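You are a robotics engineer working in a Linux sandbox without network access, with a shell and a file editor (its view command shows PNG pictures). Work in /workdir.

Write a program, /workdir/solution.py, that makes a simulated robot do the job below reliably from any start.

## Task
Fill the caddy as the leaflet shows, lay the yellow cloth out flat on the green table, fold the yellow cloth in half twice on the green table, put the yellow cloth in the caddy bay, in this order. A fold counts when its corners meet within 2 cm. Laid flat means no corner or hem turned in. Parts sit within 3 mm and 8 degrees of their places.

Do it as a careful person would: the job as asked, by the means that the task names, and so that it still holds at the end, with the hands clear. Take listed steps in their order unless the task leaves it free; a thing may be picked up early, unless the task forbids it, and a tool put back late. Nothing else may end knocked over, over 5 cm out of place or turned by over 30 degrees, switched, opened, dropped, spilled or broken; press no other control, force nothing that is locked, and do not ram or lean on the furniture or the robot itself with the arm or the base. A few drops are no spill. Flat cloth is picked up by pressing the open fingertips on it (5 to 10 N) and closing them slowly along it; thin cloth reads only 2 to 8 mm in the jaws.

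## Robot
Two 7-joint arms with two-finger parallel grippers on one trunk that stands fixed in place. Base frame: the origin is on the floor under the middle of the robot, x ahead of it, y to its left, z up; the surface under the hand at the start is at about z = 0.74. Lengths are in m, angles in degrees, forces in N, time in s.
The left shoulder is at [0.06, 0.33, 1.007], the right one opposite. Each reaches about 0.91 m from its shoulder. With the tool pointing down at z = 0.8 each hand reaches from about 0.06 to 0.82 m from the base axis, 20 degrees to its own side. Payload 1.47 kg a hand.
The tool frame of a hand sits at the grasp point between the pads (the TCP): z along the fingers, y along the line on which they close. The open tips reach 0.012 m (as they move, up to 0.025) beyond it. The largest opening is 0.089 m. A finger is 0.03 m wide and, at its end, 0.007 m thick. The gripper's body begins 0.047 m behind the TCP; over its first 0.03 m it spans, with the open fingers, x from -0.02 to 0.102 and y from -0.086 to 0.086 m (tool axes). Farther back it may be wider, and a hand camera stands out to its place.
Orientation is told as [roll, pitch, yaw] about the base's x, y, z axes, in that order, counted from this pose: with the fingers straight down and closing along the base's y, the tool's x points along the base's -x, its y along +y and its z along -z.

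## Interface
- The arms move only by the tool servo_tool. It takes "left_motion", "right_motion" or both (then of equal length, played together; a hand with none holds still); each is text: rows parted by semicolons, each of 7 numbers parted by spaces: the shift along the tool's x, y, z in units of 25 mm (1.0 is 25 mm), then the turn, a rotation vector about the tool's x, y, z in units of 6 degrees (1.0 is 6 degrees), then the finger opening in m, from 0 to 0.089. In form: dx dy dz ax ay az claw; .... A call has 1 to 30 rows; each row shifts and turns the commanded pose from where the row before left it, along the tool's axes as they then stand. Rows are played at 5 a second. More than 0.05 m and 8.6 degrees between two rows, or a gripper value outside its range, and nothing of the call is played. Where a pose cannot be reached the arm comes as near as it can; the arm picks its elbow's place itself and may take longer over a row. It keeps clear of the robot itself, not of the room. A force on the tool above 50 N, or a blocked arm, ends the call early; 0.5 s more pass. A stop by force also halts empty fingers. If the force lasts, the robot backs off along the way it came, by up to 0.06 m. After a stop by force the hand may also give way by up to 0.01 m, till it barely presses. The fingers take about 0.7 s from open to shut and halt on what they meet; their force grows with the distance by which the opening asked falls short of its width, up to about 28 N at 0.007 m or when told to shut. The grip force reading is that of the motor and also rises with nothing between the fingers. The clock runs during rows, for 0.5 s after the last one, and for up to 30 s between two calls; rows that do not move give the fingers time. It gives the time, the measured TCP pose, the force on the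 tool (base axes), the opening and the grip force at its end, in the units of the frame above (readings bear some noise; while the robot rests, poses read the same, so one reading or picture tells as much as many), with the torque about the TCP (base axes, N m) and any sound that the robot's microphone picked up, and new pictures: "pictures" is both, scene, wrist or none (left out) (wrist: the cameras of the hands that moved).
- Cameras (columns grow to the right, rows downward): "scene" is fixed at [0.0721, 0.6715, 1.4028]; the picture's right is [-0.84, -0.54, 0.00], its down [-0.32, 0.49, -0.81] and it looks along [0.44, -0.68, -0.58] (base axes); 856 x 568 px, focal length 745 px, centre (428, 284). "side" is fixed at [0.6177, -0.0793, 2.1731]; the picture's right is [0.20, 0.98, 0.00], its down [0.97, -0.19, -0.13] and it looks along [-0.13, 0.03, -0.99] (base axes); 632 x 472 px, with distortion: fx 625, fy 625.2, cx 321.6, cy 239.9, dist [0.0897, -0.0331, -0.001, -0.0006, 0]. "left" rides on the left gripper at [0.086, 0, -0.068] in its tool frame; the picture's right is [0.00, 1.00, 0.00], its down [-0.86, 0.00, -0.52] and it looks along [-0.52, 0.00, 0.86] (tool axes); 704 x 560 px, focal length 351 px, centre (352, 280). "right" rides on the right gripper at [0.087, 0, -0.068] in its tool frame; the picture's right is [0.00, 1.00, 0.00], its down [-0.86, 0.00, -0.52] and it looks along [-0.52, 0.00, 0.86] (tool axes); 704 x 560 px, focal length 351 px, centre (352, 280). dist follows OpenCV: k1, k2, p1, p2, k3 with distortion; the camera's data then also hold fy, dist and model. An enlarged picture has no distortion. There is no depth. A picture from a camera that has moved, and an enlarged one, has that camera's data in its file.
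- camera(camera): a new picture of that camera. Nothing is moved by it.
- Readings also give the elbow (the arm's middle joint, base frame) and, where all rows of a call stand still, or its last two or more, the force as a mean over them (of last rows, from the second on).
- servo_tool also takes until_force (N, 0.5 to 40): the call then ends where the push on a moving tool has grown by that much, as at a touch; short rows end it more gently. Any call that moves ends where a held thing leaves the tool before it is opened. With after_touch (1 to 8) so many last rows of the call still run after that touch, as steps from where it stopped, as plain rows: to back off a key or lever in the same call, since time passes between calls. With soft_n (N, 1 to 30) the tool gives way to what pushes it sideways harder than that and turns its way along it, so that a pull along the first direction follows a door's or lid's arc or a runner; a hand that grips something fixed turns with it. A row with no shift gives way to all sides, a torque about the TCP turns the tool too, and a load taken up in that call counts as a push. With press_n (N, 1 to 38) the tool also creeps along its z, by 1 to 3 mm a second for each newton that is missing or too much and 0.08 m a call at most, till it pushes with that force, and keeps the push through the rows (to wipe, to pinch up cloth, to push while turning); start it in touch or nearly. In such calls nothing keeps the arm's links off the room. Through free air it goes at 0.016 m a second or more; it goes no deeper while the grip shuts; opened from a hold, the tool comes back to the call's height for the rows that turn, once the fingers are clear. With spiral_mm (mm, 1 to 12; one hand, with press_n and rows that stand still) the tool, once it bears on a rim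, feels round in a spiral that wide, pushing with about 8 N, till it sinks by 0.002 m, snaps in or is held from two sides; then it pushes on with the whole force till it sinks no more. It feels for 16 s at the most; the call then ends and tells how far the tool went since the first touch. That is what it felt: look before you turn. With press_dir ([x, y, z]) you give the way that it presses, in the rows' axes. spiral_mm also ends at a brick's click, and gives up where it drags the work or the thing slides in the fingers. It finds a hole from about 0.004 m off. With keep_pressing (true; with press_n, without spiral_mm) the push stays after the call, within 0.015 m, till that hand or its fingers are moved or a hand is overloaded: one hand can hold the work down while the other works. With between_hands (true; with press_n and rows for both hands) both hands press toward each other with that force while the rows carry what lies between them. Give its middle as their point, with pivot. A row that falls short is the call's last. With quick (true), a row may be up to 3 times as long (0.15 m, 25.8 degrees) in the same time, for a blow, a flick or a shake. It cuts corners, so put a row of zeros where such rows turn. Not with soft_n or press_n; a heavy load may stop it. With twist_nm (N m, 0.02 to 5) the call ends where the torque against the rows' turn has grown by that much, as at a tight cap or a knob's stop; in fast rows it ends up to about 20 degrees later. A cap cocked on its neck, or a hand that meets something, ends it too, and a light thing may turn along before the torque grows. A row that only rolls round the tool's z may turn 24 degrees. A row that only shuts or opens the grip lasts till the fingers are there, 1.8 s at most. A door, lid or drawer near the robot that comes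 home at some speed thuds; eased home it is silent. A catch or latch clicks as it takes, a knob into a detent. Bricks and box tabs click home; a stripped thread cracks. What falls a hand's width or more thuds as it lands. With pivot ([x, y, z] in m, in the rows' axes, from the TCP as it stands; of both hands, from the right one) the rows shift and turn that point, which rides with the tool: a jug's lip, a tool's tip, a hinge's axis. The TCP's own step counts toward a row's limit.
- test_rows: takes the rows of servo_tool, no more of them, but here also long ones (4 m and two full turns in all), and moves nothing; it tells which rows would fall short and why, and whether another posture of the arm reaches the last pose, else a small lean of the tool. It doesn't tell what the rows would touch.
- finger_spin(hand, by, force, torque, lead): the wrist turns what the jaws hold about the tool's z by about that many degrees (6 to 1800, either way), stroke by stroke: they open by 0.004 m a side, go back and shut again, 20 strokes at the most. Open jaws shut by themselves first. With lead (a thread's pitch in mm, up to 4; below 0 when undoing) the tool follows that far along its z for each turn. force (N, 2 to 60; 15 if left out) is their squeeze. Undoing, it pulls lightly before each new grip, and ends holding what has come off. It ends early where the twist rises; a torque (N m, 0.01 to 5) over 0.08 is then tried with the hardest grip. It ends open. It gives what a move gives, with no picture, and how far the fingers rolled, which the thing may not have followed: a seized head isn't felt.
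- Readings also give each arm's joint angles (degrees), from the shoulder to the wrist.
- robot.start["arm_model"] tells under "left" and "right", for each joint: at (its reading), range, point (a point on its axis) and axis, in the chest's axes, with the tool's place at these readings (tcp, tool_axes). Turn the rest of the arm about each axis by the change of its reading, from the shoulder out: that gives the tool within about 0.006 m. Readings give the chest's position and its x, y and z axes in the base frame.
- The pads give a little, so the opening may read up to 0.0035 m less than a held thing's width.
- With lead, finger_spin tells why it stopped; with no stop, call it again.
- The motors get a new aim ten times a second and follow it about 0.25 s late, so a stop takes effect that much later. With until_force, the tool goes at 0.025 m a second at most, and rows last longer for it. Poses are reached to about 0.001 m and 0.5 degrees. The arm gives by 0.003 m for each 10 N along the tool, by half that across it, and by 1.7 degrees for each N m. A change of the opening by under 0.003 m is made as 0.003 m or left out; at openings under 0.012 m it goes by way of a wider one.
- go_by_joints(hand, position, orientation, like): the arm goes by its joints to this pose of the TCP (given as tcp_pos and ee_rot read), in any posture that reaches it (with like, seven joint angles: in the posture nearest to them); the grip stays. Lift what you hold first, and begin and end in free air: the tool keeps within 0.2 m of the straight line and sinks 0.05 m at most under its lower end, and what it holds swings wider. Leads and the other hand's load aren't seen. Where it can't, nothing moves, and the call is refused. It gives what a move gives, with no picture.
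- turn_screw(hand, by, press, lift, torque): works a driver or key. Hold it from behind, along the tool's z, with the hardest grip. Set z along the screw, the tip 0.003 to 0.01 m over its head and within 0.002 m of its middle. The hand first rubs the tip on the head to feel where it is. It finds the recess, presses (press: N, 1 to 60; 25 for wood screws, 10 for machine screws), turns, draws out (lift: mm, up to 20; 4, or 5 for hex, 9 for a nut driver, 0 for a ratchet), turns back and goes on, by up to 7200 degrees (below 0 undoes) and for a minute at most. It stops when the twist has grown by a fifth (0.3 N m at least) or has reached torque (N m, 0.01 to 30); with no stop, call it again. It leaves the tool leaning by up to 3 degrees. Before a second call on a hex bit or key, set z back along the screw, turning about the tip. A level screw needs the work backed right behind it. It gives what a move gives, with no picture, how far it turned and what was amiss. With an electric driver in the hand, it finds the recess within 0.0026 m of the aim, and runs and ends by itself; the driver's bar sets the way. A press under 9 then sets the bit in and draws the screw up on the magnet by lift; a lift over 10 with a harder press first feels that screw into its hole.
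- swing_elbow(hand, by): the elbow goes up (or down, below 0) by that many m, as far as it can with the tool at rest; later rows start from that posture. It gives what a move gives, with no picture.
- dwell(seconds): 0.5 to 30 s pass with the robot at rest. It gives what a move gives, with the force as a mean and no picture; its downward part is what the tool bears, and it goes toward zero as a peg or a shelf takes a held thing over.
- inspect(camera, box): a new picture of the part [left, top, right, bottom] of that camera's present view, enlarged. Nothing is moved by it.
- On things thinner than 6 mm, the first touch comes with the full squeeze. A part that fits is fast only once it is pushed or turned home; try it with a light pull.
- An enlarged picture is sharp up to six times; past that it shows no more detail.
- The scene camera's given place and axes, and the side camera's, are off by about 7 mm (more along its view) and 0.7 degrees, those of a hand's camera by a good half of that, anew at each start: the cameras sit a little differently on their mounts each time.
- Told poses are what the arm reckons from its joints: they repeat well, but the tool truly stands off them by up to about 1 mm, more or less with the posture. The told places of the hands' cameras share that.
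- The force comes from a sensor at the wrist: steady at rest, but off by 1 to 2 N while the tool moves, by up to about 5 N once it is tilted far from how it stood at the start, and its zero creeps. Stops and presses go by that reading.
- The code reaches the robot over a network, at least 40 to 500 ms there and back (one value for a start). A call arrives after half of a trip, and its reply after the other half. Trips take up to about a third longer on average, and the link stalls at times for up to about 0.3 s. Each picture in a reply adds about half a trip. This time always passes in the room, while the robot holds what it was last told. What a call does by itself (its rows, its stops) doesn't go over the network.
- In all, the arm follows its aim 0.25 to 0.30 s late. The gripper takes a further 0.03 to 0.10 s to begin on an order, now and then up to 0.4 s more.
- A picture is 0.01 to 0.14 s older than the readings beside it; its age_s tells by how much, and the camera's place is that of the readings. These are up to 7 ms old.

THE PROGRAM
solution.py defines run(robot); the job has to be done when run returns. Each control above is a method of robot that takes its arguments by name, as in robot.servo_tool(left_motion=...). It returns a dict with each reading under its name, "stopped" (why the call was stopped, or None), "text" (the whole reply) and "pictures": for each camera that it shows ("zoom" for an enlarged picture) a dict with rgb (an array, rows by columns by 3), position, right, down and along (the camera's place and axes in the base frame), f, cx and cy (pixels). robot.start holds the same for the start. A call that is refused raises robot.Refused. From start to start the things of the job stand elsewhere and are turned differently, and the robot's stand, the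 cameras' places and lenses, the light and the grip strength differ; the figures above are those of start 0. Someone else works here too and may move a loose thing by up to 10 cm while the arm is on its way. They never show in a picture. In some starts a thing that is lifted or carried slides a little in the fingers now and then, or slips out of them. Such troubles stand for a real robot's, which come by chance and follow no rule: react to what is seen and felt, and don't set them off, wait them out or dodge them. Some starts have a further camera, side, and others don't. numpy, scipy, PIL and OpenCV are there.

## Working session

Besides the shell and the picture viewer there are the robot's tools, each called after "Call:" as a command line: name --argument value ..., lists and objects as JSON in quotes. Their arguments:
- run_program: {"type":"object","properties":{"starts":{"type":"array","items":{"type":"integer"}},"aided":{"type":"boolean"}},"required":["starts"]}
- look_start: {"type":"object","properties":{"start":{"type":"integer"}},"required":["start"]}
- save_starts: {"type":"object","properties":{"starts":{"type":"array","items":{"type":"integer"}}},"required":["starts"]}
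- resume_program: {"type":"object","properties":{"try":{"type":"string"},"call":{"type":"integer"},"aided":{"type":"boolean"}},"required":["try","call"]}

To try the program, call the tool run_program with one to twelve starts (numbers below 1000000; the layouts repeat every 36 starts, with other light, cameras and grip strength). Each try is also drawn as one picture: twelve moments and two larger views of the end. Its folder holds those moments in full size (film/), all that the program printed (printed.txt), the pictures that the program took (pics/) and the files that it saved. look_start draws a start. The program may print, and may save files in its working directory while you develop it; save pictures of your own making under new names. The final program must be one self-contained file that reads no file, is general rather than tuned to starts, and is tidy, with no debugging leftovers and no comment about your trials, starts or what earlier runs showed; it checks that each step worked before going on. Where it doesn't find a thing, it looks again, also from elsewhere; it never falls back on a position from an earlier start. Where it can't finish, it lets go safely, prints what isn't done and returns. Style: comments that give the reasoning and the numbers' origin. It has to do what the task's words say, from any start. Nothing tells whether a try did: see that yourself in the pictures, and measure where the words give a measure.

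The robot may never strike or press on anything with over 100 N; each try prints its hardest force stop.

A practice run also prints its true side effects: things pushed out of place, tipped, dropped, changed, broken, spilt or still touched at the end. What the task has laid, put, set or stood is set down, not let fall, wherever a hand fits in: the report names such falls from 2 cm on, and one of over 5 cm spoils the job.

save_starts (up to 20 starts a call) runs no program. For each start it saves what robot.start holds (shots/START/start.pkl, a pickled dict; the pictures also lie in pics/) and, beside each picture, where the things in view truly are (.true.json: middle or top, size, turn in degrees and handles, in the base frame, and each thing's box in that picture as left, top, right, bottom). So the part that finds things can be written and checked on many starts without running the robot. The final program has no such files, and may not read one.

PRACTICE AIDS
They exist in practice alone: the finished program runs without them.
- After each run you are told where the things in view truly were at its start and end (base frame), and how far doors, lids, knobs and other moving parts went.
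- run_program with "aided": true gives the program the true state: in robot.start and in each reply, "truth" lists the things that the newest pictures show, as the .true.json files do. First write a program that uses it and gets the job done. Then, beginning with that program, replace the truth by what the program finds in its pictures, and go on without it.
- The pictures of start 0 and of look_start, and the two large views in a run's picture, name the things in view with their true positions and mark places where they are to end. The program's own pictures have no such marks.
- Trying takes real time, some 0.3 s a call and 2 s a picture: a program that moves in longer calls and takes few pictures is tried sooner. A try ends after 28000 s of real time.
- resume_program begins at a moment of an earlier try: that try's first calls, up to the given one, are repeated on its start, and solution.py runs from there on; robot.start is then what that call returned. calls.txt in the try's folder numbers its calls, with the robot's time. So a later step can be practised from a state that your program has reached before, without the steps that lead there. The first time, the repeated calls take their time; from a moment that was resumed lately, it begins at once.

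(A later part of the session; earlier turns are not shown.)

```bash
cd /workdir; ls; wc -l src/*.py; cat src/10_core.py
```

```text
exp1.py
exp2.py
exp3.py
lib0.py
log.txt
pics
runs
shots
solution.py
src
start0
tools
v
  279 src/10_core.py
   53 src/20_see.py
  153 src/30_caddy.py
  154 src/40_parts.py
  142 src/50_bench.py
  235 src/60_fill.py
   39 src/dbg.py
    4 src/layouts.py
 1059 total
import numpy as np
import cv2
from scipy.ndimage import gaussian_filter1d, map_coordinates
from scipy.optimize import least_squares
from scipy.spatial.transform import Rotation

# ---------------------------------------------------------------- the robot

TABLE = 0.74                # table height, from the task's text
TIP = 0.025                 # nearly shut fingertips reach this far beyond the TCP
WIDE = 0.089                # largest opening
SHOULDER = {"left": np.array([0.06, 0.33, 1.007]), "right": np.array([0.06, -0.33, 1.007])}
# From the arm model: upper arm and forearm together are 0.649 m long; the TCP lies
# 0.247 m beyond the wrist along the tool and 0.076 m beside it.
ARM, WRIST_BACK, WRIST_SIDE = 0.649, 0.247, 0.076
DOWN = np.diag([-1.0, 1.0, -1.0])   # tool axes at roll, pitch and yaw 0


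class Trouble(Exception):
    """A step did not go as planned; the caller looks again and decides anew."""


def unit(v):
    return np.asarray(v, float) / max(np.linalg.norm(v), 1e-9)


def heading(v):
    return np.degrees(np.arctan2(v[1], v[0]))


def towards(angle):
    return np.array([np.cos(np.radians(angle)), np.sin(np.radians(angle))])


def wrap(angle, period=360.0):
    return (angle + period / 2) % period - period / 2


def lean_matrix(lean):
    return cv2.Rodrigues(np.radians([lean[1], -lean[0], 0.0]))[0]


class Pose:
    """A TCP pose: place, yaw, and lean (the level direction in which the fingers point
    away from straight down; its length is the angle). The yaw is not wrapped, so that
    a move between two poses turns the way that the last joint has room for."""

    def __init__(self, xy, z, yaw, lean=(0.0, 0.0)):
        self.p = np.array([xy[0], xy[1], z], float)
        self.yaw = float(yaw)
        self.lean = np.array(lean, float)
        c, s = towards(yaw)
        self.axes = lean_matrix(self.lean) @ np.array([[c, -s, 0], [s, c, 0], [0, 0, 1]]) @ DOWN

    def world(self, points):
        return self.p + np.asarray(points) @ self.axes.T

    def at(self, z):
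        return Pose(self.p, z, self.yaw, self.lean)

    def shifted(self, d):
        return Pose(self.p + d, self.p[2] + d[2], self.yaw, self.lean)

    def mix(self, other, t):
        p = self.p + t * (other.p - self.p)
        return Pose(p, p[2], self.yaw + t * (other.yaw - self.yaw), self.lean + t * (other.lean - self.lean))


def azimuth(hand, p):
    return heading(np.asarray(p[:2]) - SHOULDER[hand][:2])


def mid_yaw(hand, p):
    """The yaw at which the last joint is in the middle of its range."""
    return azimuth(hand, p) + (180.0 if hand == "left" else -180.0)


def yaw_choices(hand, p, yaw, period=180.0):
    """The yaws, whole periods apart, that the last joint (175 degrees each way) allows."""
    all_turns = yaw + period * np.arange(-round(720 / period), round(720 / period) + 1)
    return [y for y in all_turns if abs(y - mid_yaw(hand, p)) <= 172]


def stretch_of(hand, pose):
    """Distance from shoulder to wrist at this pose."""
    z = pose.axes[:, 2]
    d = pose.p - WRIST_BACK * z - SHOULDER[hand]
    along = d @ z
    return np.hypot(along, np.linalg.norm(d - along * z) - WRIST_SIDE)


def reaching(hand, xy, z, yaw, spare=0.02):
    """The pose at this place with the least outward lean that brings it into reach."""
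    out = towards(azimuth(hand, xy))
    for angle in range(0, 76, 3):
        pose = Pose(xy, z, yaw, angle * out)
        if stretch_of(hand, pose) <= ARM - spare:
            break
    return pose


class Arm:
    """The arm's kinematics, from the model that the robot gives at the start."""

    def __init__(self, hand, start):
        model, chest = start["arm_model"][hand], np.array(start["chest position"])
        self.hand, self.at, self.range = hand, np.array(model["at"]), np.array(model["range"])
        self.axis, self.point = [unit(a) for a in model["axis"]], np.array(model["point"]) + chest
        self.tcp, self.tool = np.array(model["tcp"]) + chest, np.array(model["tool_axes"]).T

    def forward(self, joints):
        """The TCP, the tool's axes, and a point on each joint's axis and its direction."""
        turn, shift, points, axes = np.eye(3), np.zeros(3), [], []
        for axis, point, angle in zip(self.axis, self.point, np.radians(joints - self.at)):
            points.append(turn @ point + shift)
            axes.append(turn @ axis)
            turn = turn @ cv2.Rodrigues(axis * angle)[0]
            shift = points[-1] - turn @ point
        return turn @ self.tcp + shift, turn @ self.tool, np.array(points), np.array(axes)

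    def solve(self, pose):
        """The joint angles for a pose with the elbow straight up (third joint at 0), which
        keeps it from the wall and the wrist from its ends; None if there are none."""
        if stretch_of(self.hand, pose) > ARM:
            return None
        sign = 1 if self.hand == "left" else -1
        joints = np.array([azimuth(self.hand, pose.p), 10, 0, 95, 0, 70, sign * (pose.yaw - mid_yaw(self.hand, pose.p))])
        free = np.arange(7) != 2
        for _ in range(25):
            tcp, tool, points, axes = self.forward(joints)
            miss = np.concatenate([pose.p - tcp, 0.3 * cv2.Rodrigues(pose.axes @ tool.T)[0].ravel()])
            if np.linalg.norm(miss) < 0.0005:
                # The elbow is straight at 23 degrees; near that the tool can't be steered.
                inside = np.all(joints > self.range[:, 0] + 5) and np.all(joints < self.range[:, 1] - 5) and joints[3] > 40
                return joints if inside and abs(joints[4]) < 100 else None
            slopes = np.vstack([np.cross(axes, tcp - points).T, 0.3 * axes.T])[:, free]
            step = np.degrees(np.linalg.solve(slopes.T @ slopes + 1e-5 * np.eye(6), slopes.T @ miss))
            joints[free] += step * min(1, 25 / np.abs(step).max())
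        return None


class Rig:
    """Moves in the base frame, on top of the robot's rows."""

    def __init__(self, robot):
        self.robot = robot
        self.now = dict(robot.start)
        self.arms = {h: Arm(h, robot.start) for h in SHOULDER}
        self.asked = {h: 0.0 if self.width(h) < 0.012 else self.width(h) for h in SHOULDER}
        self.aim = {h: None for h in SHOULDER}              # the commanded poses, where known
        self.mount = {h: np.zeros(6) for h in SHOULDER}     # corrections of the hand cameras

    def note(self, reply):
        self.now.update(reply)
        return reply

    @staticmethod
    def check(stopped):
        if stopped:
            raise Trouble(stopped)

    def width(self, hand):
        return self.now[hand + "_grip_width"]

    def force(self, hand):
        return np.array(self.now[hand + "_contact_force"], float)

    def joints(self, hand):
        return np.array(self.now[hand + "_joint angles"], float)

    def pose(self, hand):
        p, joints = self.now[hand + "_tcp_pos"], self.joints(hand)
        axes = Rotation.from_euler("xyz", self.now[hand + "_ee_rot"], degrees=True).as_matrix() @ DOWN
        lean = unit(axes[:2, 2]) * np.degrees(np.arccos(np.clip(-axes[2, 2], -1, 1)))
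        yaw = heading(lean_matrix(lean).T @ axes @ DOWN[:, 0])
        near = mid_yaw(hand, p) + (joints[6] if hand == "left" else -joints[6])
        return Pose(p, p[2], near + wrap(yaw - near), lean)

    def commanded(self, hand):
        """Rows count from the commanded pose. The arm rests up to 1 mm and 0.5 degrees off
        it, so the reading stands in for it only where it is not known."""
        aim = self.aim[hand]
        return aim if aim is not None and self.is_at(hand, aim, 0.002, 1.0) else self.pose(hand)

    def is_at(self, hand, pose, within=0.003, degrees=2.5):
        now = self.pose(hand)
        return (np.linalg.norm(now.p - pose.p) < within
                and np.hypot(now.yaw - pose.yaw, np.linalg.norm(now.lean - pose.lean)) < degrees)

    def swing(self, hand, pose, joints):
        """Goes to a pose by the joints, each turning evenly to these angles."""
        angles = Rotation.from_matrix(pose.axes @ DOWN).as_euler("xyz", degrees=True)
        try:
            self.note(self.robot.go_by_joints(hand=hand, position=pose.p.tolist(), orientation=angles.tolist(),
                                              like=joints.tolist()))
        except self.robot.Refused as refusal:
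            raise Trouble("the move was refused: %s" % refusal)
        self.aim[hand] = pose
        return self.now["stopped"]

    def play(self, rows, **options):
        """Plays rows of any number; tells why they were stopped, or None."""
        if "press_n" in options:
            self.aim.update({hand: None for hand in rows})
        for i in range(0, len(next(iter(rows.values()))), 30):
            texts = {h + "_motion": ";".join(" ".join("%.5f" % v for v in row) for row in r[i:i + 30])
                     for h, r in rows.items()}
            if self.note(self.robot.servo_tool(**texts, **options))["stopped"]:
                self.aim.update({hand: None for hand in rows})
                return self.now["stopped"]
        return None

    def go(self, ways, grip=None, speed=0.22, settle=0, **options):
        """Moves one or both hands, in step, through their lists of poses."""
        ways = {h: [self.commanded(h)] + (w if isinstance(w, list) else [w]) for h, w in ways.items()}
        for hand in ways if grip is not None else ():
            self.asked[hand] = grip
        rows = {h: [] for h in ways}
        turn = 16.0 if options.get("quick") else 8.0        # degrees a row; 8.6 are allowed
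        for k in range(len(next(iter(ways.values()))) - 1):
            count = max(max(np.linalg.norm(w[k + 1].p - w[k].p) / (speed / 5),
                            np.hypot(w[k + 1].yaw - w[k].yaw, np.linalg.norm(w[k + 1].lean - w[k].lean)) / turn)
                        for w in ways.values())
            count = max(1, int(np.ceil(count)))
            for hand, w in ways.items():
                steps = [w[k].mix(w[k + 1], i / count) for i in range(count + 1)]
                for a, b in zip(steps, steps[1:]):
                    spin = Rotation.from_matrix(a.axes.T @ b.axes).as_rotvec(degrees=True)
                    rows[hand].append([*(a.axes.T @ (b.p - a.p) / 0.025), *(spin / 6), self.asked[hand]])
        for hand in ways:
            self.aim[hand] = ways[hand][-1]
            rows[hand] += [[0] * 6 + [self.asked[hand]]] * settle
        return self.play(rows, **options)

    def fingers(self, hands, openings, **options):
        """Sets the openings one after the other, with the tools at rest."""
        for hand in hands:
            self.asked[hand] = openings[-1]
        return self.play({h: [[0] * 6 + [w] for w in openings] for h in hands}, **options)

    def look(self, hand):
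        picture = self.note(self.robot.camera(camera=hand))["pictures"][hand]
        return View(picture, self.mount[hand], self.width(hand))


class View:
    """A picture with its pinhole camera, corrected by a shift and a turn in its own axes."""

    def __init__(self, picture, mount=np.zeros(6), opening=WIDE):
        self.rgb, self.opening = picture["rgb"], opening
        self.told_origin = np.array(picture["position"], float)
        told = np.column_stack([picture["right"], picture["down"], picture["along"]])
        self.told_axes = Rotation.from_matrix(told).as_matrix()
        self.lens = np.array([[picture["f"], 0, picture["cx"] - 0.5],
                              [0, picture.get("fy", picture["f"]), picture["cy"] - 0.5], [0, 0, 1]])
        if picture.get("dist") is not None:
            self.rgb = cv2.undistort(self.rgb, self.lens, np.array(picture["dist"], float))
        self.correct(mount)

    def correct(self, mount):
        self.origin = self.told_origin + self.told_axes @ mount[:3]
        self.axes = self.told_axes @ Rotation.from_rotvec(mount[3:]).as_matrix()

    def pixel(self, points):
        q = (np.asarray(points, float) - self.origin) @ self.axes @ self.lens.T
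        return q[..., :2] / np.maximum(q[..., 2:], 1e-6)

    def point(self, pixels, z):
        """Where the rays through these pixels meet the level z."""
        pixels = np.asarray(pixels, float)
        rays = np.concatenate([pixels, np.ones_like(pixels[..., :1])], -1) @ np.linalg.inv(self.lens).T @ self.axes.T
        return self.origin + rays * (z - self.origin[2]) / rays[..., 2:]

    def from_above(self, image, corner, size, z, step=0.001):
        """The image laid out on the level z: rows run along x and columns along y from the corner."""
        level = np.column_stack([[0, step, 0], [step, 0, 0], np.array([*corner, z]) - self.origin])
        shape = (int(size[1] / step), int(size[0] / step))
        return cv2.warpPerspective(image, self.lens @ self.axes.T @ level, shape,
                                   flags=cv2.INTER_LINEAR | cv2.WARP_INVERSE_MAP)
```

```bash
cd /workdir; cat src/20_see.py src/30_caddy.py
```

```text
# ---------------------------------------------------------------- colours

# Measured on the things' tops in white-balanced pictures: the shares of red and of
# green in a pixel, and its brightness against the table's.
COLOURS = {
    "table": (0.344, 0.364, 0.9), "paper": (0.360, 0.333, 1.15), "wood": (0.477, 0.323, 0.52),
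    "cleaner bottle": (0.187, 0.457, 0.62), "spray can": (0.185, 0.297, 0.58),
    "suede pack": (0.584, 0.320, 0.78), "lace pack": (0.358, 0.240, 0.58),
    "black jar": (0.355, 0.333, 0.25), "brown jar": (0.543, 0.293, 0.40),
    "red jar": (0.664, 0.182, 0.50), "dauber": (0.470, 0.339, 0.85), "cloth": (0.50, 0.39, 0.85),
}
TABLE_TINT = np.array([1.0, 1.06, 0.85]) / 2.91     # the green table's share of red, green and blue


def balanced(rgb, blur=0.8):
    """The picture with its colour cast taken out and the table's brightness set to 340
    (summed over red, green and blue); the green table serves as the grey card."""
    image = cv2.GaussianBlur(rgb.astype(np.float32), (0, 0), blur)
    flat = image[::4, ::4].reshape(-1, 3)
    flat = flat[flat[:, 1] > 45]
    share = flat / flat.sum(1, keepdims=True)
    tint, level = TABLE_TINT, 340.0
    for radius in (0.06, 0.04, 0.02):
        near = (np.linalg.norm(share - tint, axis=1) < radius) & (share[:, 1] > share[:, [0, 2]].mean(1) + 0.02)
        if near.sum() > 100:
            tint, level = np.median(share[near], 0), np.median(flat[near].sum(1))
    return image * (TABLE_TINT / tint * 340.0 / level).astype(np.float32)


def yellowness(image):
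    """About 0.27 on the cloth, 0.07 on the table, 0.12 on the floor and 0.14 on the caddy."""
    return (image[..., 1] - image[..., 2]) / (image.sum(2) + 20)


def colour_masks(view):
    """For each known colour, the pixels that are nearer to it than to any other."""
    image = balanced(view.rgb)
    total = image.sum(2) + 1
    red, green, light = image[..., 0] / total, image[..., 1] / total, np.log(total / 340)
    # Shade changes brightness far more than hue, so brightness counts for little.
    apart = [(red - r) ** 2 + 2 * (green - g) ** 2 + (0.075 * (light - np.float32(np.log(b)))) ** 2
             for r, g, b in COLOURS.values()]
    nearest = np.argmin(apart, 0)
    return {name: nearest == i for i, name in enumerate(COLOURS)}


def sample(mask, pixels):
    """The mask at these pixels; NaN outside the picture."""
    column, row = np.moveaxis(np.rint(pixels).astype(int), -1, 0)
    inside = (row >= 0) & (row < mask.shape[0]) & (column >= 0) & (column < mask.shape[1])
    return np.where(inside, mask[row * inside, column * inside], np.nan)


# ---------------------------------------------------------------- the caddy

# Measured in rectified pictures, in the caddy's own frame (origin in the middle of its
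# outline, x towards the block with the holes): two rows of four holes on a 61.5 mm grid.
CADDY_HALF = np.array([0.1545, 0.123])
CADDY_TOP = TABLE + 0.036
BLOCK_FROM = 0.0315
BAY_MIDDLE, BAY_FLOOR = np.array([-0.058, 0.0]), TABLE + 0.006
NEAR_ROW, FAR_ROW = 0.06225, 0.12375
COLUMNS = 0.0615 * np.array([1.5, 0.5, -0.5, -1.5])
# The leaflet's view from above. A hole is (middle, half size); one half size is a radius.
HOLES = {
    "cleaner bottle": ((FAR_ROW, COLUMNS[0]), (0.018,)),
    "spray can": ((FAR_ROW, COLUMNS[1]), (0.020,)),
    "suede pack": ((FAR_ROW, COLUMNS[2]), (0.014, 0.020)),
    "lace pack": ((FAR_ROW, COLUMNS[3]), (0.012, 0.023)),
    "black jar": ((NEAR_ROW, COLUMNS[0]), (0.0215,)),
    "brown jar": ((NEAR_ROW, COLUMNS[1]), (0.0215,)),
    "red jar": ((NEAR_ROW, COLUMNS[2]), (0.0215,)),
    "dauber": ((NEAR_ROW, COLUMNS[3]), (0.0155,)),
}


def turned(points, angle):
    c, s = towards(angle)
    return np.asarray(points, float) @ np.array([[c, s], [-s, c]])


def lifted(points, z):
    points = np.asarray(points, float)
    return np.concatenate([points, np.broadcast_to(z, points.shape[:-1])[..., None]], -1)


def rim(half, count=32):
    """Points round a circle or a rectangle, and their outward normals."""
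    if len(half) == 1:
        normals = towards(np.arange(count) * 360 / count).T
        return normals * half[0], normals
    t = np.linspace(-0.75, 0.75, count // 4)
    sides = [np.array(n, float) for n in ((1, 0), (0, 1), (-1, 0), (0, -1))]
    points = np.vstack([(n + np.outer(t, n[::-1])) * half for n in sides])
    return points, np.repeat(sides, len(t), 0)


class Caddy:
    def __init__(self, xy, angle, top=CADDY_TOP):
        self.xy, self.angle, self.top = np.array(xy, float), float(angle), float(top)

    def world(self, points):
        return self.xy + turned(points, self.angle)

    def local(self, points):
        return turned(np.asarray(points)[..., :2] - self.xy, -self.angle)

    def hole(self, name):
        return self.world(HOLES[name][0])


def find_caddy(view):
    """The best match of the block's hole pattern in a picture: its score and the caddy."""
    step, corner, size = 0.002, np.array([0.15, -0.7]), (0.8, 1.3)
    image = balanced(view.rgb)
    # Wood stands out by red over green; in the holes and on the table this is low.
    plan = view.from_above(np.clip(image[..., 0] - image[..., 1], 0, 60), corner, size, CADDY_TOP, step)
    # A fine check pattern keeps blank parts of the plan from matching everything.
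    plan += 2 * (np.indices(plan.shape).sum(0) % 2)
    grid = np.stack(np.mgrid[-45:46, -75:76], -1) * step
    middle = np.array([(BLOCK_FROM + CADDY_HALF[0]) / 2, 0])
    best = (0.0, None)
    for angle in range(-24, 25, 4):
        q = turned(grid, -angle) + middle
        wood = np.all(np.abs(q) < CADDY_HALF, -1) * np.where(q[..., 0] > BLOCK_FROM, 1.0, 0.7)
        for centre, half in HOLES.values():
            d = q - centre
            wood[np.linalg.norm(d, axis=-1) < half[0] if len(half) == 1 else np.all(np.abs(d) < half, -1)] = 0.3
        match = cv2.matchTemplate(plan, cv2.GaussianBlur(wood.astype(np.float32), (0, 0), 0.7), cv2.TM_CCOEFF_NORMED)
        _, score, _, (column, row) = cv2.minMaxLoc(match)
        if score > best[0]:
            best = (score, Caddy(corner + np.array([row + 45, column + 75]) * step - turned(middle, angle), angle))
    return best


def caddy_edges(view, image, caddy, names, reach):
    """Where the caddy's outline and the rims of these holes show, looked for within reach (m)
    of where they should: their points and normals in the caddy's frame, the pixels found, and
    which of them are rims."""
    outline, facing = rim(CADDY_HALF, 96)
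    # The top's edge stands against the table only on the sides that face away from the camera.
    away = ((outline - caddy.local(view.origin)) * facing).sum(1) > 0
    points = np.vstack([outline[away]] + [rim(HOLES[n][1])[0] + HOLES[n][0] for n in names])
    normals = np.vstack([facing[away]] + [rim(HOLES[n][1])[1] for n in names])
    rows = np.arange(len(points))
    is_rim = rows >= away.sum()
    offsets, step = np.linspace(-reach - 0.002, reach + 0.002, 41, retstep=True)
    pixels = view.pixel(lifted(caddy.world(points[:, None] + offsets[:, None] * normals[:, None]), caddy.top))
    red, green = (map_coordinates(image[..., c], [pixels[..., 1], pixels[..., 0]], order=1) for c in (0, 1))
    # Going outwards, a rim brightens from the hole's shade, and the outline turns from red to green.
    rise = gaussian_filter1d(np.where(is_rim[:, None], red, green - red), 0.0005 / step, axis=1, order=1) / step
    at = np.argmax(np.where(np.abs(offsets) <= reach, rise, -np.inf), axis=1)
    before, peak, after = (rise[rows, at + k] for k in (-1, 0, 1))
    warmth, aside = red / (green + 1), int(0.0018 / step)
    inner, outer = warmth[rows, at - aside], warmth[rows, at + aside]
    # Fingers and parts in the way are left out by the colours on both sides.
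    good = ((peak > before) & (peak > after) & (red.min(1) > 5)
            & np.where(is_rim, (peak > 40 * red[rows, at]) & (outer > 1.35) & (outer < 2.1) & (inner > 1.15),
                       (inner > 1.25) & (outer < 1.06) & (outer > 0.85)))
    share = 0.5 * (before - after) / np.minimum(before - 2 * peak + after, -1e-9)
    found = pixels[rows, at] + share[:, None] * (pixels[rows, at + 1] - pixels[rows, at - 1]) / 2
    return points[good], normals[good], found[good], is_rim[good]


def fit_caddy(views, caddy, names, mount=None, caddy_fixed=False, reaches=(0.006, 0.003, 0.0015)):
    """Fits the caddy's place to the edges seen and, given a first guess of it, the camera's
    mount too. Gives the caddy, the mount, and how many edge points agree in the direction
    that is held least well."""
    images = [balanced(view.rgb, 0.7) for view in views]
    x = np.concatenate([caddy.xy, [np.radians(caddy.angle), caddy.top], np.zeros(6) if mount is None else mount])
    first = np.concatenate([x[:3], [CADDY_TOP], np.zeros(6)])
    # How far each unknown may be off: by the task's text, a mount by about 4 mm (more along
    # its view) and 0.4 degrees.
    spread = np.array([1, 1, 1, 0.0005, 0.004, 0.004, 0.010, 0.007, 0.007, 0.007])
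    free = np.array([not caddy_fixed] * 4 + [mount is not None] * 6)

    def apply(values):
        x[free] = values
        for view in views if mount is not None else ():
            view.correct(x[4:])
        return Caddy(x[:2], np.degrees(x[2]), x[3])

    def misses(values):
        guess = apply(values)
        found = np.vstack([view.point(e[2], guess.top) for view, e in zip(views, edges)])
        miss = ((guess.local(found) - points) * normals).sum(1)
        # Blur moves every rim the same little way along its normal, which tells nothing of the place.
        return miss - is_rim * (np.median(miss[is_rim]) if is_rim.sum() > 20 else 0)

    def residuals(values):
        # Stray points count for little. All points of a view share the error of the arm's told
        # pose, so together they weigh as much as about six measurements of 0.4 mm.
        miss = misses(values) / 0.0004
        return np.concatenate([miss / (1 + miss ** 2) ** 0.25 * np.sqrt(6 * len(views) / len(miss)), ((x - first) / spread)[free]])

    for reach in reaches:
        caddy = apply(x[free])
        edges = [caddy_edges(view, image, caddy, names, reach) for view, image in zip(views, images)]
        points, normals, _, is_rim = (np.concatenate(e) for e in zip(*edges))
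        if len(points) < 12:
            return caddy, x[4:], 0
        fit = least_squares(residuals, x[free], x_scale=0.001, max_nfev=20)
        agreeing = normals[np.abs(misses(fit.x)) < 0.0007]
    return apply(fit.x), x[4:].copy(), np.linalg.eigvalsh(agreeing.T @ agreeing)[0]
```

```bash
cd /workdir; cat src/40_parts.py src/50_bench.py
```

```text
# ---------------------------------------------------------------- the parts

class Part:
    """A part's model, measured in enlarged pictures. It stands on its foot, which has the
    given half size (one number is a radius). The piece in its own colour is given as rings
    (height, radius) or is the whole box. The fingers grip this width, their tips going so
    far below its top (the deepest bite first); its hole is so deep."""

    def __init__(self, height, half, width, bites, depth, rings=None):
        self.height, self.half, self.width, self.bites, self.depth = height, half, width, bites, depth
        self.box = rings is None
        if self.box:
            self.shape = np.array([(x * half[0], y * half[1], z) for x in (-1, 1) for y in (-1, 1) for z in (0, height)])
        else:
            self.shape = np.vstack([lifted(rim((r,), 24)[0], z) for z, r in rings])


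LID = ((0.034, 0.0205), (0.049, 0.0205), (0.050, 0.0195))
PARTS = {
    "spray can": Part(0.122, (0.019,), 0.038, (0.042, 0.030), 0.026, ((0.091, 0.0185), (0.118, 0.0185), (0.122, 0.015))),
    "cleaner bottle": Part(0.112, (0.017,), 0.034, (0.058, 0.050), 0.026, ((0.092, 0.0105), (0.110, 0.0105), (0.112, 0.0085))),
    "lace pack": Part(0.072, (0.011, 0.022), 0.022, (0.034, 0.026, 0.018), 0.026),
    "suede pack": Part(0.060, (0.013, 0.019), 0.026, (0.026, 0.020, 0.014), 0.026),
    "red jar": Part(0.050, (0.0205,), 0.041, (0.022, 0.016), 0.024, LID),
    "brown jar": Part(0.050, (0.0205,), 0.041, (0.022, 0.016), 0.024, LID),
    "black jar": Part(0.050, (0.0205,), 0.041, (0.022, 0.016), 0.024, LID),
    "dauber": Part(0.070, (0.0145,), 0.022, (0.030, 0.022, 0.016), 0.024,
                   ((0.016, 0.0145), (0.030, 0.0145), (0.064, 0.011), (0.068, 0.009), (0.070, 0.005))),
}
# The leaflet's steps 2 to 5. Within a step the order is free; the hole farthest from the
# right shoulder comes first, so that the hand need not lean over a filled one.
STEPS = (("cleaner bottle", "spray can"), ("suede pack", "lace pack"), ("black jar", "brown jar", "red jar"), ("dauber",))


class Spot:
    """Where a part stands: the middle of its foot, and its turn."""

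    def __init__(self, xy, angle=0.0, z=TABLE):
        self.xy, self.angle, self.z = np.array(xy[:2], float), float(angle), float(z)

    def world(self, points):
        return lifted(self.xy + turned(points[:, :2], self.angle), self.z + points[:, 2])


# In light or shade, some of a part's pixels come nearer to these colours than to its own.
SHADES = {"brown jar": ("wood",), "dauber": ("wood",), "suede pack": ("wood", "dauber")}
AROUND = towards(np.arange(0, 360, 12)).T


def patches(mask, least=40):
    """The outlines of a mask's patches that the picture shows whole."""
    mask = cv2.morphologyEx(mask.astype(np.uint8), cv2.MORPH_OPEN, np.ones((3, 3)))
    for outline in cv2.findContours(mask, cv2.RETR_EXTERNAL, cv2.CHAIN_APPROX_SIMPLE)[0]:
        points = outline[:, 0]
        if cv2.contourArea(outline) > least and points.min() > 0 and np.all(points.max(0) < np.array(mask.shape[::-1]) - 1):
            yield outline


def fit_outline(view, outline, shape_at, guesses):
    """Fits a convex shape to a patch, by how far each reaches in thirty directions of the
    picture. Gives the misfit (m) and the best values for shape_at."""
    seen = (outline[:, 0] @ AROUND.T).max(0) + 0.5
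    pixel_size = ((shape_at(guesses[0]).mean(0) - view.origin) @ view.axes[:, 2]) / view.lens[0, 0]

    def misses(values):
        return ((view.pixel(shape_at(values)) @ AROUND.T).max(0) - seen) * pixel_size

    def even(values):
        miss = misses(values)
        return miss - np.median(miss)       # blur and thresholds grow or shrink a patch evenly

    guess = min(guesses, key=lambda g: np.abs(misses(g)).mean())
    if np.abs(misses(guess)).mean() > 0.012:
        return np.inf, guess
    values = least_squares(even, guess, loss="soft_l1", f_scale=0.0005, x_scale=0.001, max_nfev=15).x
    shrunk = np.median(misses(values))
    return np.abs(even(values)).mean() + 0.5 * max(0, abs(shrunk) - 1.5 * pixel_size), values


def sightings(view, masks, name, allowed, z=TABLE):
    """The patches in a picture that may be this part, upright on the level z, as (misfit,
    spot), the best first."""
    part, found = PARTS[name], []
    mask = np.any([masks[n] for n in (name, *SHADES.get(name, ()))], 0)
    for outline in patches(mask):
        left, top, width, height = cv2.boundingRect(outline)
        box = np.s_[top:top + height, left:left + width]
        xy = view.point([left + (width - 1) / 2, top + (height - 1) / 2], z + (part.shape[:, 2].min() + part.height) / 2)[:2]
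        if masks[name][box].sum() < 0.3 * mask[box].sum() or not allowed(xy):
            continue
        # The angle is fitted in units that move a box's corner about as far as a shift does.
        spot_of = lambda v: Spot(v[:2], v[2] * 3000 if part.box else 0, z)
        guesses = [np.append(xy, a / 3000) for a in range(0, 180, 15)] if part.box else [xy]
        misfit, values = fit_outline(view, outline, lambda v: spot_of(v).world(part.shape), guesses)
        found.append((misfit, spot_of(values)))
    return sorted(found, key=lambda f: f[0])


# ---------------------------------------------------------------- the leaflet

# An A3 sheet (0.42 by 0.297 m) that leans back by 27 degrees on a prop 0.2 m deep.
SHEET_HALF, SHEET_LENGTH, SHEET_DEPTH = 0.21, 0.297, 0.2
SHEET_UP = np.array([np.sin(np.radians(27)), 0, np.cos(np.radians(27))])


def find_leaflet(views, caddy):
    """The middle of the leaflet's lower edge and its turn: the place at which paper shows
    just inside the sheet's border and none just outside."""
    def border(inset):
        lower = [inset * SHEET_UP + [0, y, 0] for y in np.linspace(-0.2, 0.2, 15)]
        sides = [s * SHEET_UP + [0, y, 0] for s in np.linspace(0.01, 0.25, 9) for y in (inset - SHEET_HALF, SHEET_HALF - inset)]
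        return np.array(lower + sides)

    papers = [colour_masks(view)["paper"] for view in views]
    best, span = np.array([*caddy.world((0.27, 0)), 0.0]), np.array([0.12, 0.30, 20])
    for inset in (0.012, 0.005):
        axes = [np.linspace(b - s, b + s, n) for b, s, n in zip(best, span, (17, 31, 9))]
        shifts = np.stack(np.meshgrid(axes[0], axes[1], [TABLE]), -1).reshape(-1, 1, 3)
        scores = np.zeros((len(axes[2]), len(shifts)))
        for i, angle in enumerate(axes[2]):
            for view, paper in zip(views, papers):
                inner, outer = (sample(paper, view.pixel(shifts + Spot((0, 0), angle, 0).world(border(k))))
                                for k in (inset, -inset))
                scores[i] += np.nansum(inner - outer, axis=1)
        i, j = np.unravel_index(np.argmax(scores), scores.shape)
        best, span = np.array([*shifts[j, 0, :2], axes[2][i]]), np.array([0.02, 0.025, 5])
    return Spot(best[:2], best[2]) if scores.max() >= 10 else None


def table_edges(views):
    """The x of the table's front edge and the y of its right end, or None if they don't show."""
    step, corner, size = 0.002, np.array([0.1, -1.0]), (0.7, 1.6)
    green = seen = 0
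    for view in views:
        masks = colour_masks(view)
        green = green + view.from_above(masks["table"].astype(np.float32), corner, size, TABLE, step)
        seen = seen + view.from_above((~masks["black jar"]).astype(np.float32), corner, size, TABLE, step)
    top = cv2.morphologyEx((green > 0.5 * seen + 0.1).astype(np.uint8), cv2.MORPH_OPEN, np.ones((15, 15)))
    _, labels, stats, _ = cv2.connectedComponentsWithStats(top)
    if len(stats) < 2:
        return None
    top, bare = labels == 1 + np.argmax(stats[1:, cv2.CC_STAT_AREA]), (green < 0.1) & (seen > 0.9)
    edges = []
    for axis in (0, 1):
        # An edge is the first row (or column) with table on one side and something else seen on the other.
        votes = (top & np.roll(bare, 3, axis) & ~np.roll(top, 1, axis)).sum(1 - axis)
        votes = np.convolve(votes, np.ones(5), "same")
        first = np.flatnonzero(top.sum(1 - axis) > 10)[0]
        if votes[first:first + 6].max() < 25:
            return None
        edges.append(corner[axis] + step * (first + np.argmax(votes[first:first + 6])))
    return edges


# ---------------------------------------------------------------- what stands where, and ways round it

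CAMERA = np.array([0.086, 0.0, -0.068])     # a hand camera's place in the tool frame


def tip_reach(opening):
    """The fingers swing on links: the tips lie 0.012 m beyond the TCP when wide open."""
    return TIP - 0.013 * (max(opening - 0.012, 0) / 0.077) ** 2


def hand_points(opening):
    """Points on the hand's outside, in the tool frame, measured in enlarged pictures of it."""
    fingers = [(x, side * (opening / 2 + out), tip_reach(opening) - back) for side in (-1, 1) for x in (-0.015, 0, 0.015)
               for out, back in ((0, 0), (0.007, 0), (0.014, 0.008), (0.014, 0.025), (0.017, 0.044), (0.033, 0.054), (0.047, 0.068))]
    body = [(x, y, z) for x, z in ((-0.02, -0.045), (0.03, -0.045), (-0.033, -0.1), (0.036, -0.1))
            for y in np.linspace(-0.052, 0.052, 7)]
    fittings = [(x, y, z) for y in (-0.02, 0, 0.02) for x, z in
                ((-0.058, -0.08), (-0.04, -0.08), (0.055, -0.085), (0.072, -0.06), (0.09, -0.047), (0.11, -0.06), (0.11, -0.09))]
    return np.vstack([fingers, body, fittings] + [lifted(rim((0.06,), 8)[0], z) for z in (-0.17, -0.26)])


class Bench:
    """What has been seen on the table, and the moves that keep clear of it."""

    def __init__(self, rig):
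        self.rig = rig
        self.caddy = self.leaflet = self.front = self.right_end = None
        self.spots = {}         # parts that stand on the table
        self.stowed = set()     # parts that sit in the caddy

    def seat(self, name):
        return Spot(self.caddy.hole(name), self.caddy.angle, self.caddy.top - PARTS[name].depth)

    def gaps(self, points, without=None):
        """How far each point is from the things that stand on the table and from the wall
        (a little less than that near their edges)."""
        def solid(spot, half, top):
            d = np.abs(turned(points[:, :2] - spot.xy, -spot.angle))
            return np.maximum(np.hypot(*d.T) - half[0] if len(half) == 1 else (d - half).max(1), points[:, 2] - top)

        spots = {**self.spots, **{name: self.seat(name) for name in self.stowed}}
        gaps = [solid(s, PARTS[n].half, s.z + PARTS[n].height) for n, s in spots.items() if n != without]
        # The caddy's top is known to a millimetre, so the fingertips may come nearer to it.
        gaps.append(solid(self.caddy, CADDY_HALF, self.caddy.top - 0.008))
        if self.leaflet:
            back, side = turned(points[:, :2] - self.leaflet.xy, -self.leaflet.angle).T
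            up = points[:, 2] - TABLE
            gaps.append(np.max([up * SHEET_UP[0] - back * SHEET_UP[2], np.abs(side) - SHEET_HALF, -back,
                                up - SHEET_LENGTH * SHEET_UP[2], back - SHEET_DEPTH], 0) - 0.005)
        if self.right_end:
            gaps.append(points[:, 1] - (self.right_end - 0.085))    # the wall stands 0.09 m past the table's end
        return np.min(gaps, 0)

    def clearance(self, points, without=None):
        """The least gap of a hand's points, the arms' own feet (0.075 m in radius) included."""
        feet = min(np.hypot(*(points[:, :2] - shoulder[:2]).T).min() for shoulder in SHOULDER.values()) - 0.075
        return min(self.gaps(points, without).min(), feet)

    def arm_clearance(self, hand, joints):
        """The housings stand up to 0.11 m round the elbow, 0.09 m round the forearm and 0.06 m round the wrist."""
        elbow, wrist = self.rig.arms[hand].forward(joints)[2][3:5]
        return (self.gaps(np.array([elbow, (elbow + wrist) / 2, wrist])) - (0.11, 0.09, 0.06)).min()

    def posture(self, hand, pose):
        """Joint angles for this pose at which the arm's links are free, or None."""
        joints = self.rig.arms[hand].solve(pose)
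        return joints if joints is not None and self.arm_clearance(hand, joints) > 0.005 else None

    def way(self, hand, goal, points, without=None):
        """Poses with their joint angles: up, across at the lowest level that clears everything
        (if need be by way of the free space near the shoulder), to above the goal."""
        arm, start = self.rig.arms[hand], self.rig.commanded(hand)
        # A way that starts nearer to something than the margin need only not get nearer still.
        best = (min(0.004, self.clearance(start.world(points[points[:, 2] < -0.04]), without) - 0.001), None)

        def raised(pose, level):
            """The pose with its lowest point up at the level, or as near to it as the arm reaches."""
            for lift in np.arange(max(0, level - pose.world(points)[:, 2].min()), -0.01, -0.01):
                higher = pose.at(pose.p[2] + max(lift, 0))
                joints = self.posture(hand, higher)
                if joints is not None:
                    return higher, joints
            return pose, self.rig.joints(hand) if pose is start else None

        def room(a, b):
            along = a + np.linspace(0, 1, 3 + int(np.abs(b - a).max() / 4))[1:, None] * (b - a)
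            swept = np.vstack([tcp + points @ tool.T for tcp, tool, _, _ in map(arm.forward, along)])
            return min(self.clearance(swept, without), swept[:, 2].min() - TABLE, self.arm_clearance(hand, (a + b) / 2) + 0.01)

        middle = start.mix(goal, 0.5)
        hub = SHOULDER[hand][:2] + 0.42 * towards(azimuth(hand, middle.p))
        for stops in ([], [Pose(hub, TABLE, middle.yaw)], [Pose(hub, TABLE, p.yaw, p.lean) for p in (start, goal)]):
            for level in np.arange(TABLE + 0.05, TABLE + 0.3, 0.02):
                corners = [raised(pose, level) for pose in (start, *stops, goal)]
                if all(joints is not None for _, joints in corners):
                    gap = min(room(a[1], b[1]) for a, b in zip(corners, corners[1:]))
                    if gap >= 0.015:
                        return corners
                    best = max(best, (gap, corners), key=lambda b: b[0])
        return best[1]

    def travel(self, hand, goal, opening=None, load=None, without=None):
        """Takes the hand, with the points of its load, to the goal."""
        rig = self.rig
        # The fingers narrow on the way up, and widen only on the way down.
        narrower = opening is not None and opening < rig.width(hand) - 0.003
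        points = hand_points(opening if narrower else rig.width(hand))
        corners = self.way(hand, goal, points if load is None else np.vstack([points, load]), without)
        if corners is None:
            raise Trouble("there is no free way")
        if narrower or corners[0][0].p[2] > rig.commanded(hand).p[2] + 0.002:
            rig.check(rig.go({hand: corners[0][0]}, grip=opening if narrower else None))
        for pose, joints in corners[1:]:
            rig.check(rig.swing(hand, pose, joints))
        if corners[-1][0].p[2] > goal.p[2] + 0.001 or (opening is not None and opening != rig.asked[hand]):
            rig.check(rig.go({hand: goal}, grip=opening, settle=1))
        if not rig.is_at(hand, goal, 0.006):
            raise Trouble("the hand fell short")

    def viewpoint(self, hand, target, distance, yaw, pixel):
        """The least leaning pose, near this yaw, that shows the target at about this pixel
        (the fingers hide the rows past 330), or None."""
        cos, sin = towards(31.2)        # the camera looks in by this angle; its focal length is 351 px
        aside, down = (pixel[0] - 352) / 351, (pixel[1] - 280) / 351
        spot = CAMERA + distance * unit([-sin - down * cos, aside, cos - down * sin])
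        for turn in (0, 25, -25, 50, -50, 90, -90):
            for angle in range(0, 51, 5):
                pose = Pose((0, 0), 0, yaw + turn, angle * towards(azimuth(hand, target)))
                pose = pose.shifted(target - pose.world(spot))
                if (stretch_of(hand, pose) < ARM - 0.02 and self.clearance(pose.world(hand_points(WIDE))) > 0.02
                        and self.posture(hand, pose) is not None):
                    return pose
        return None

    def look_at(self, hand, target, distance, yaw, pixel=(352, 170), opening=WIDE):
        pose = self.viewpoint(hand, np.asarray(target, float), distance, yaw, pixel)
        if pose is None:
            raise Trouble("there is no place to look from")
        self.travel(hand, pose, opening)
        return self.rig.look(hand)
```

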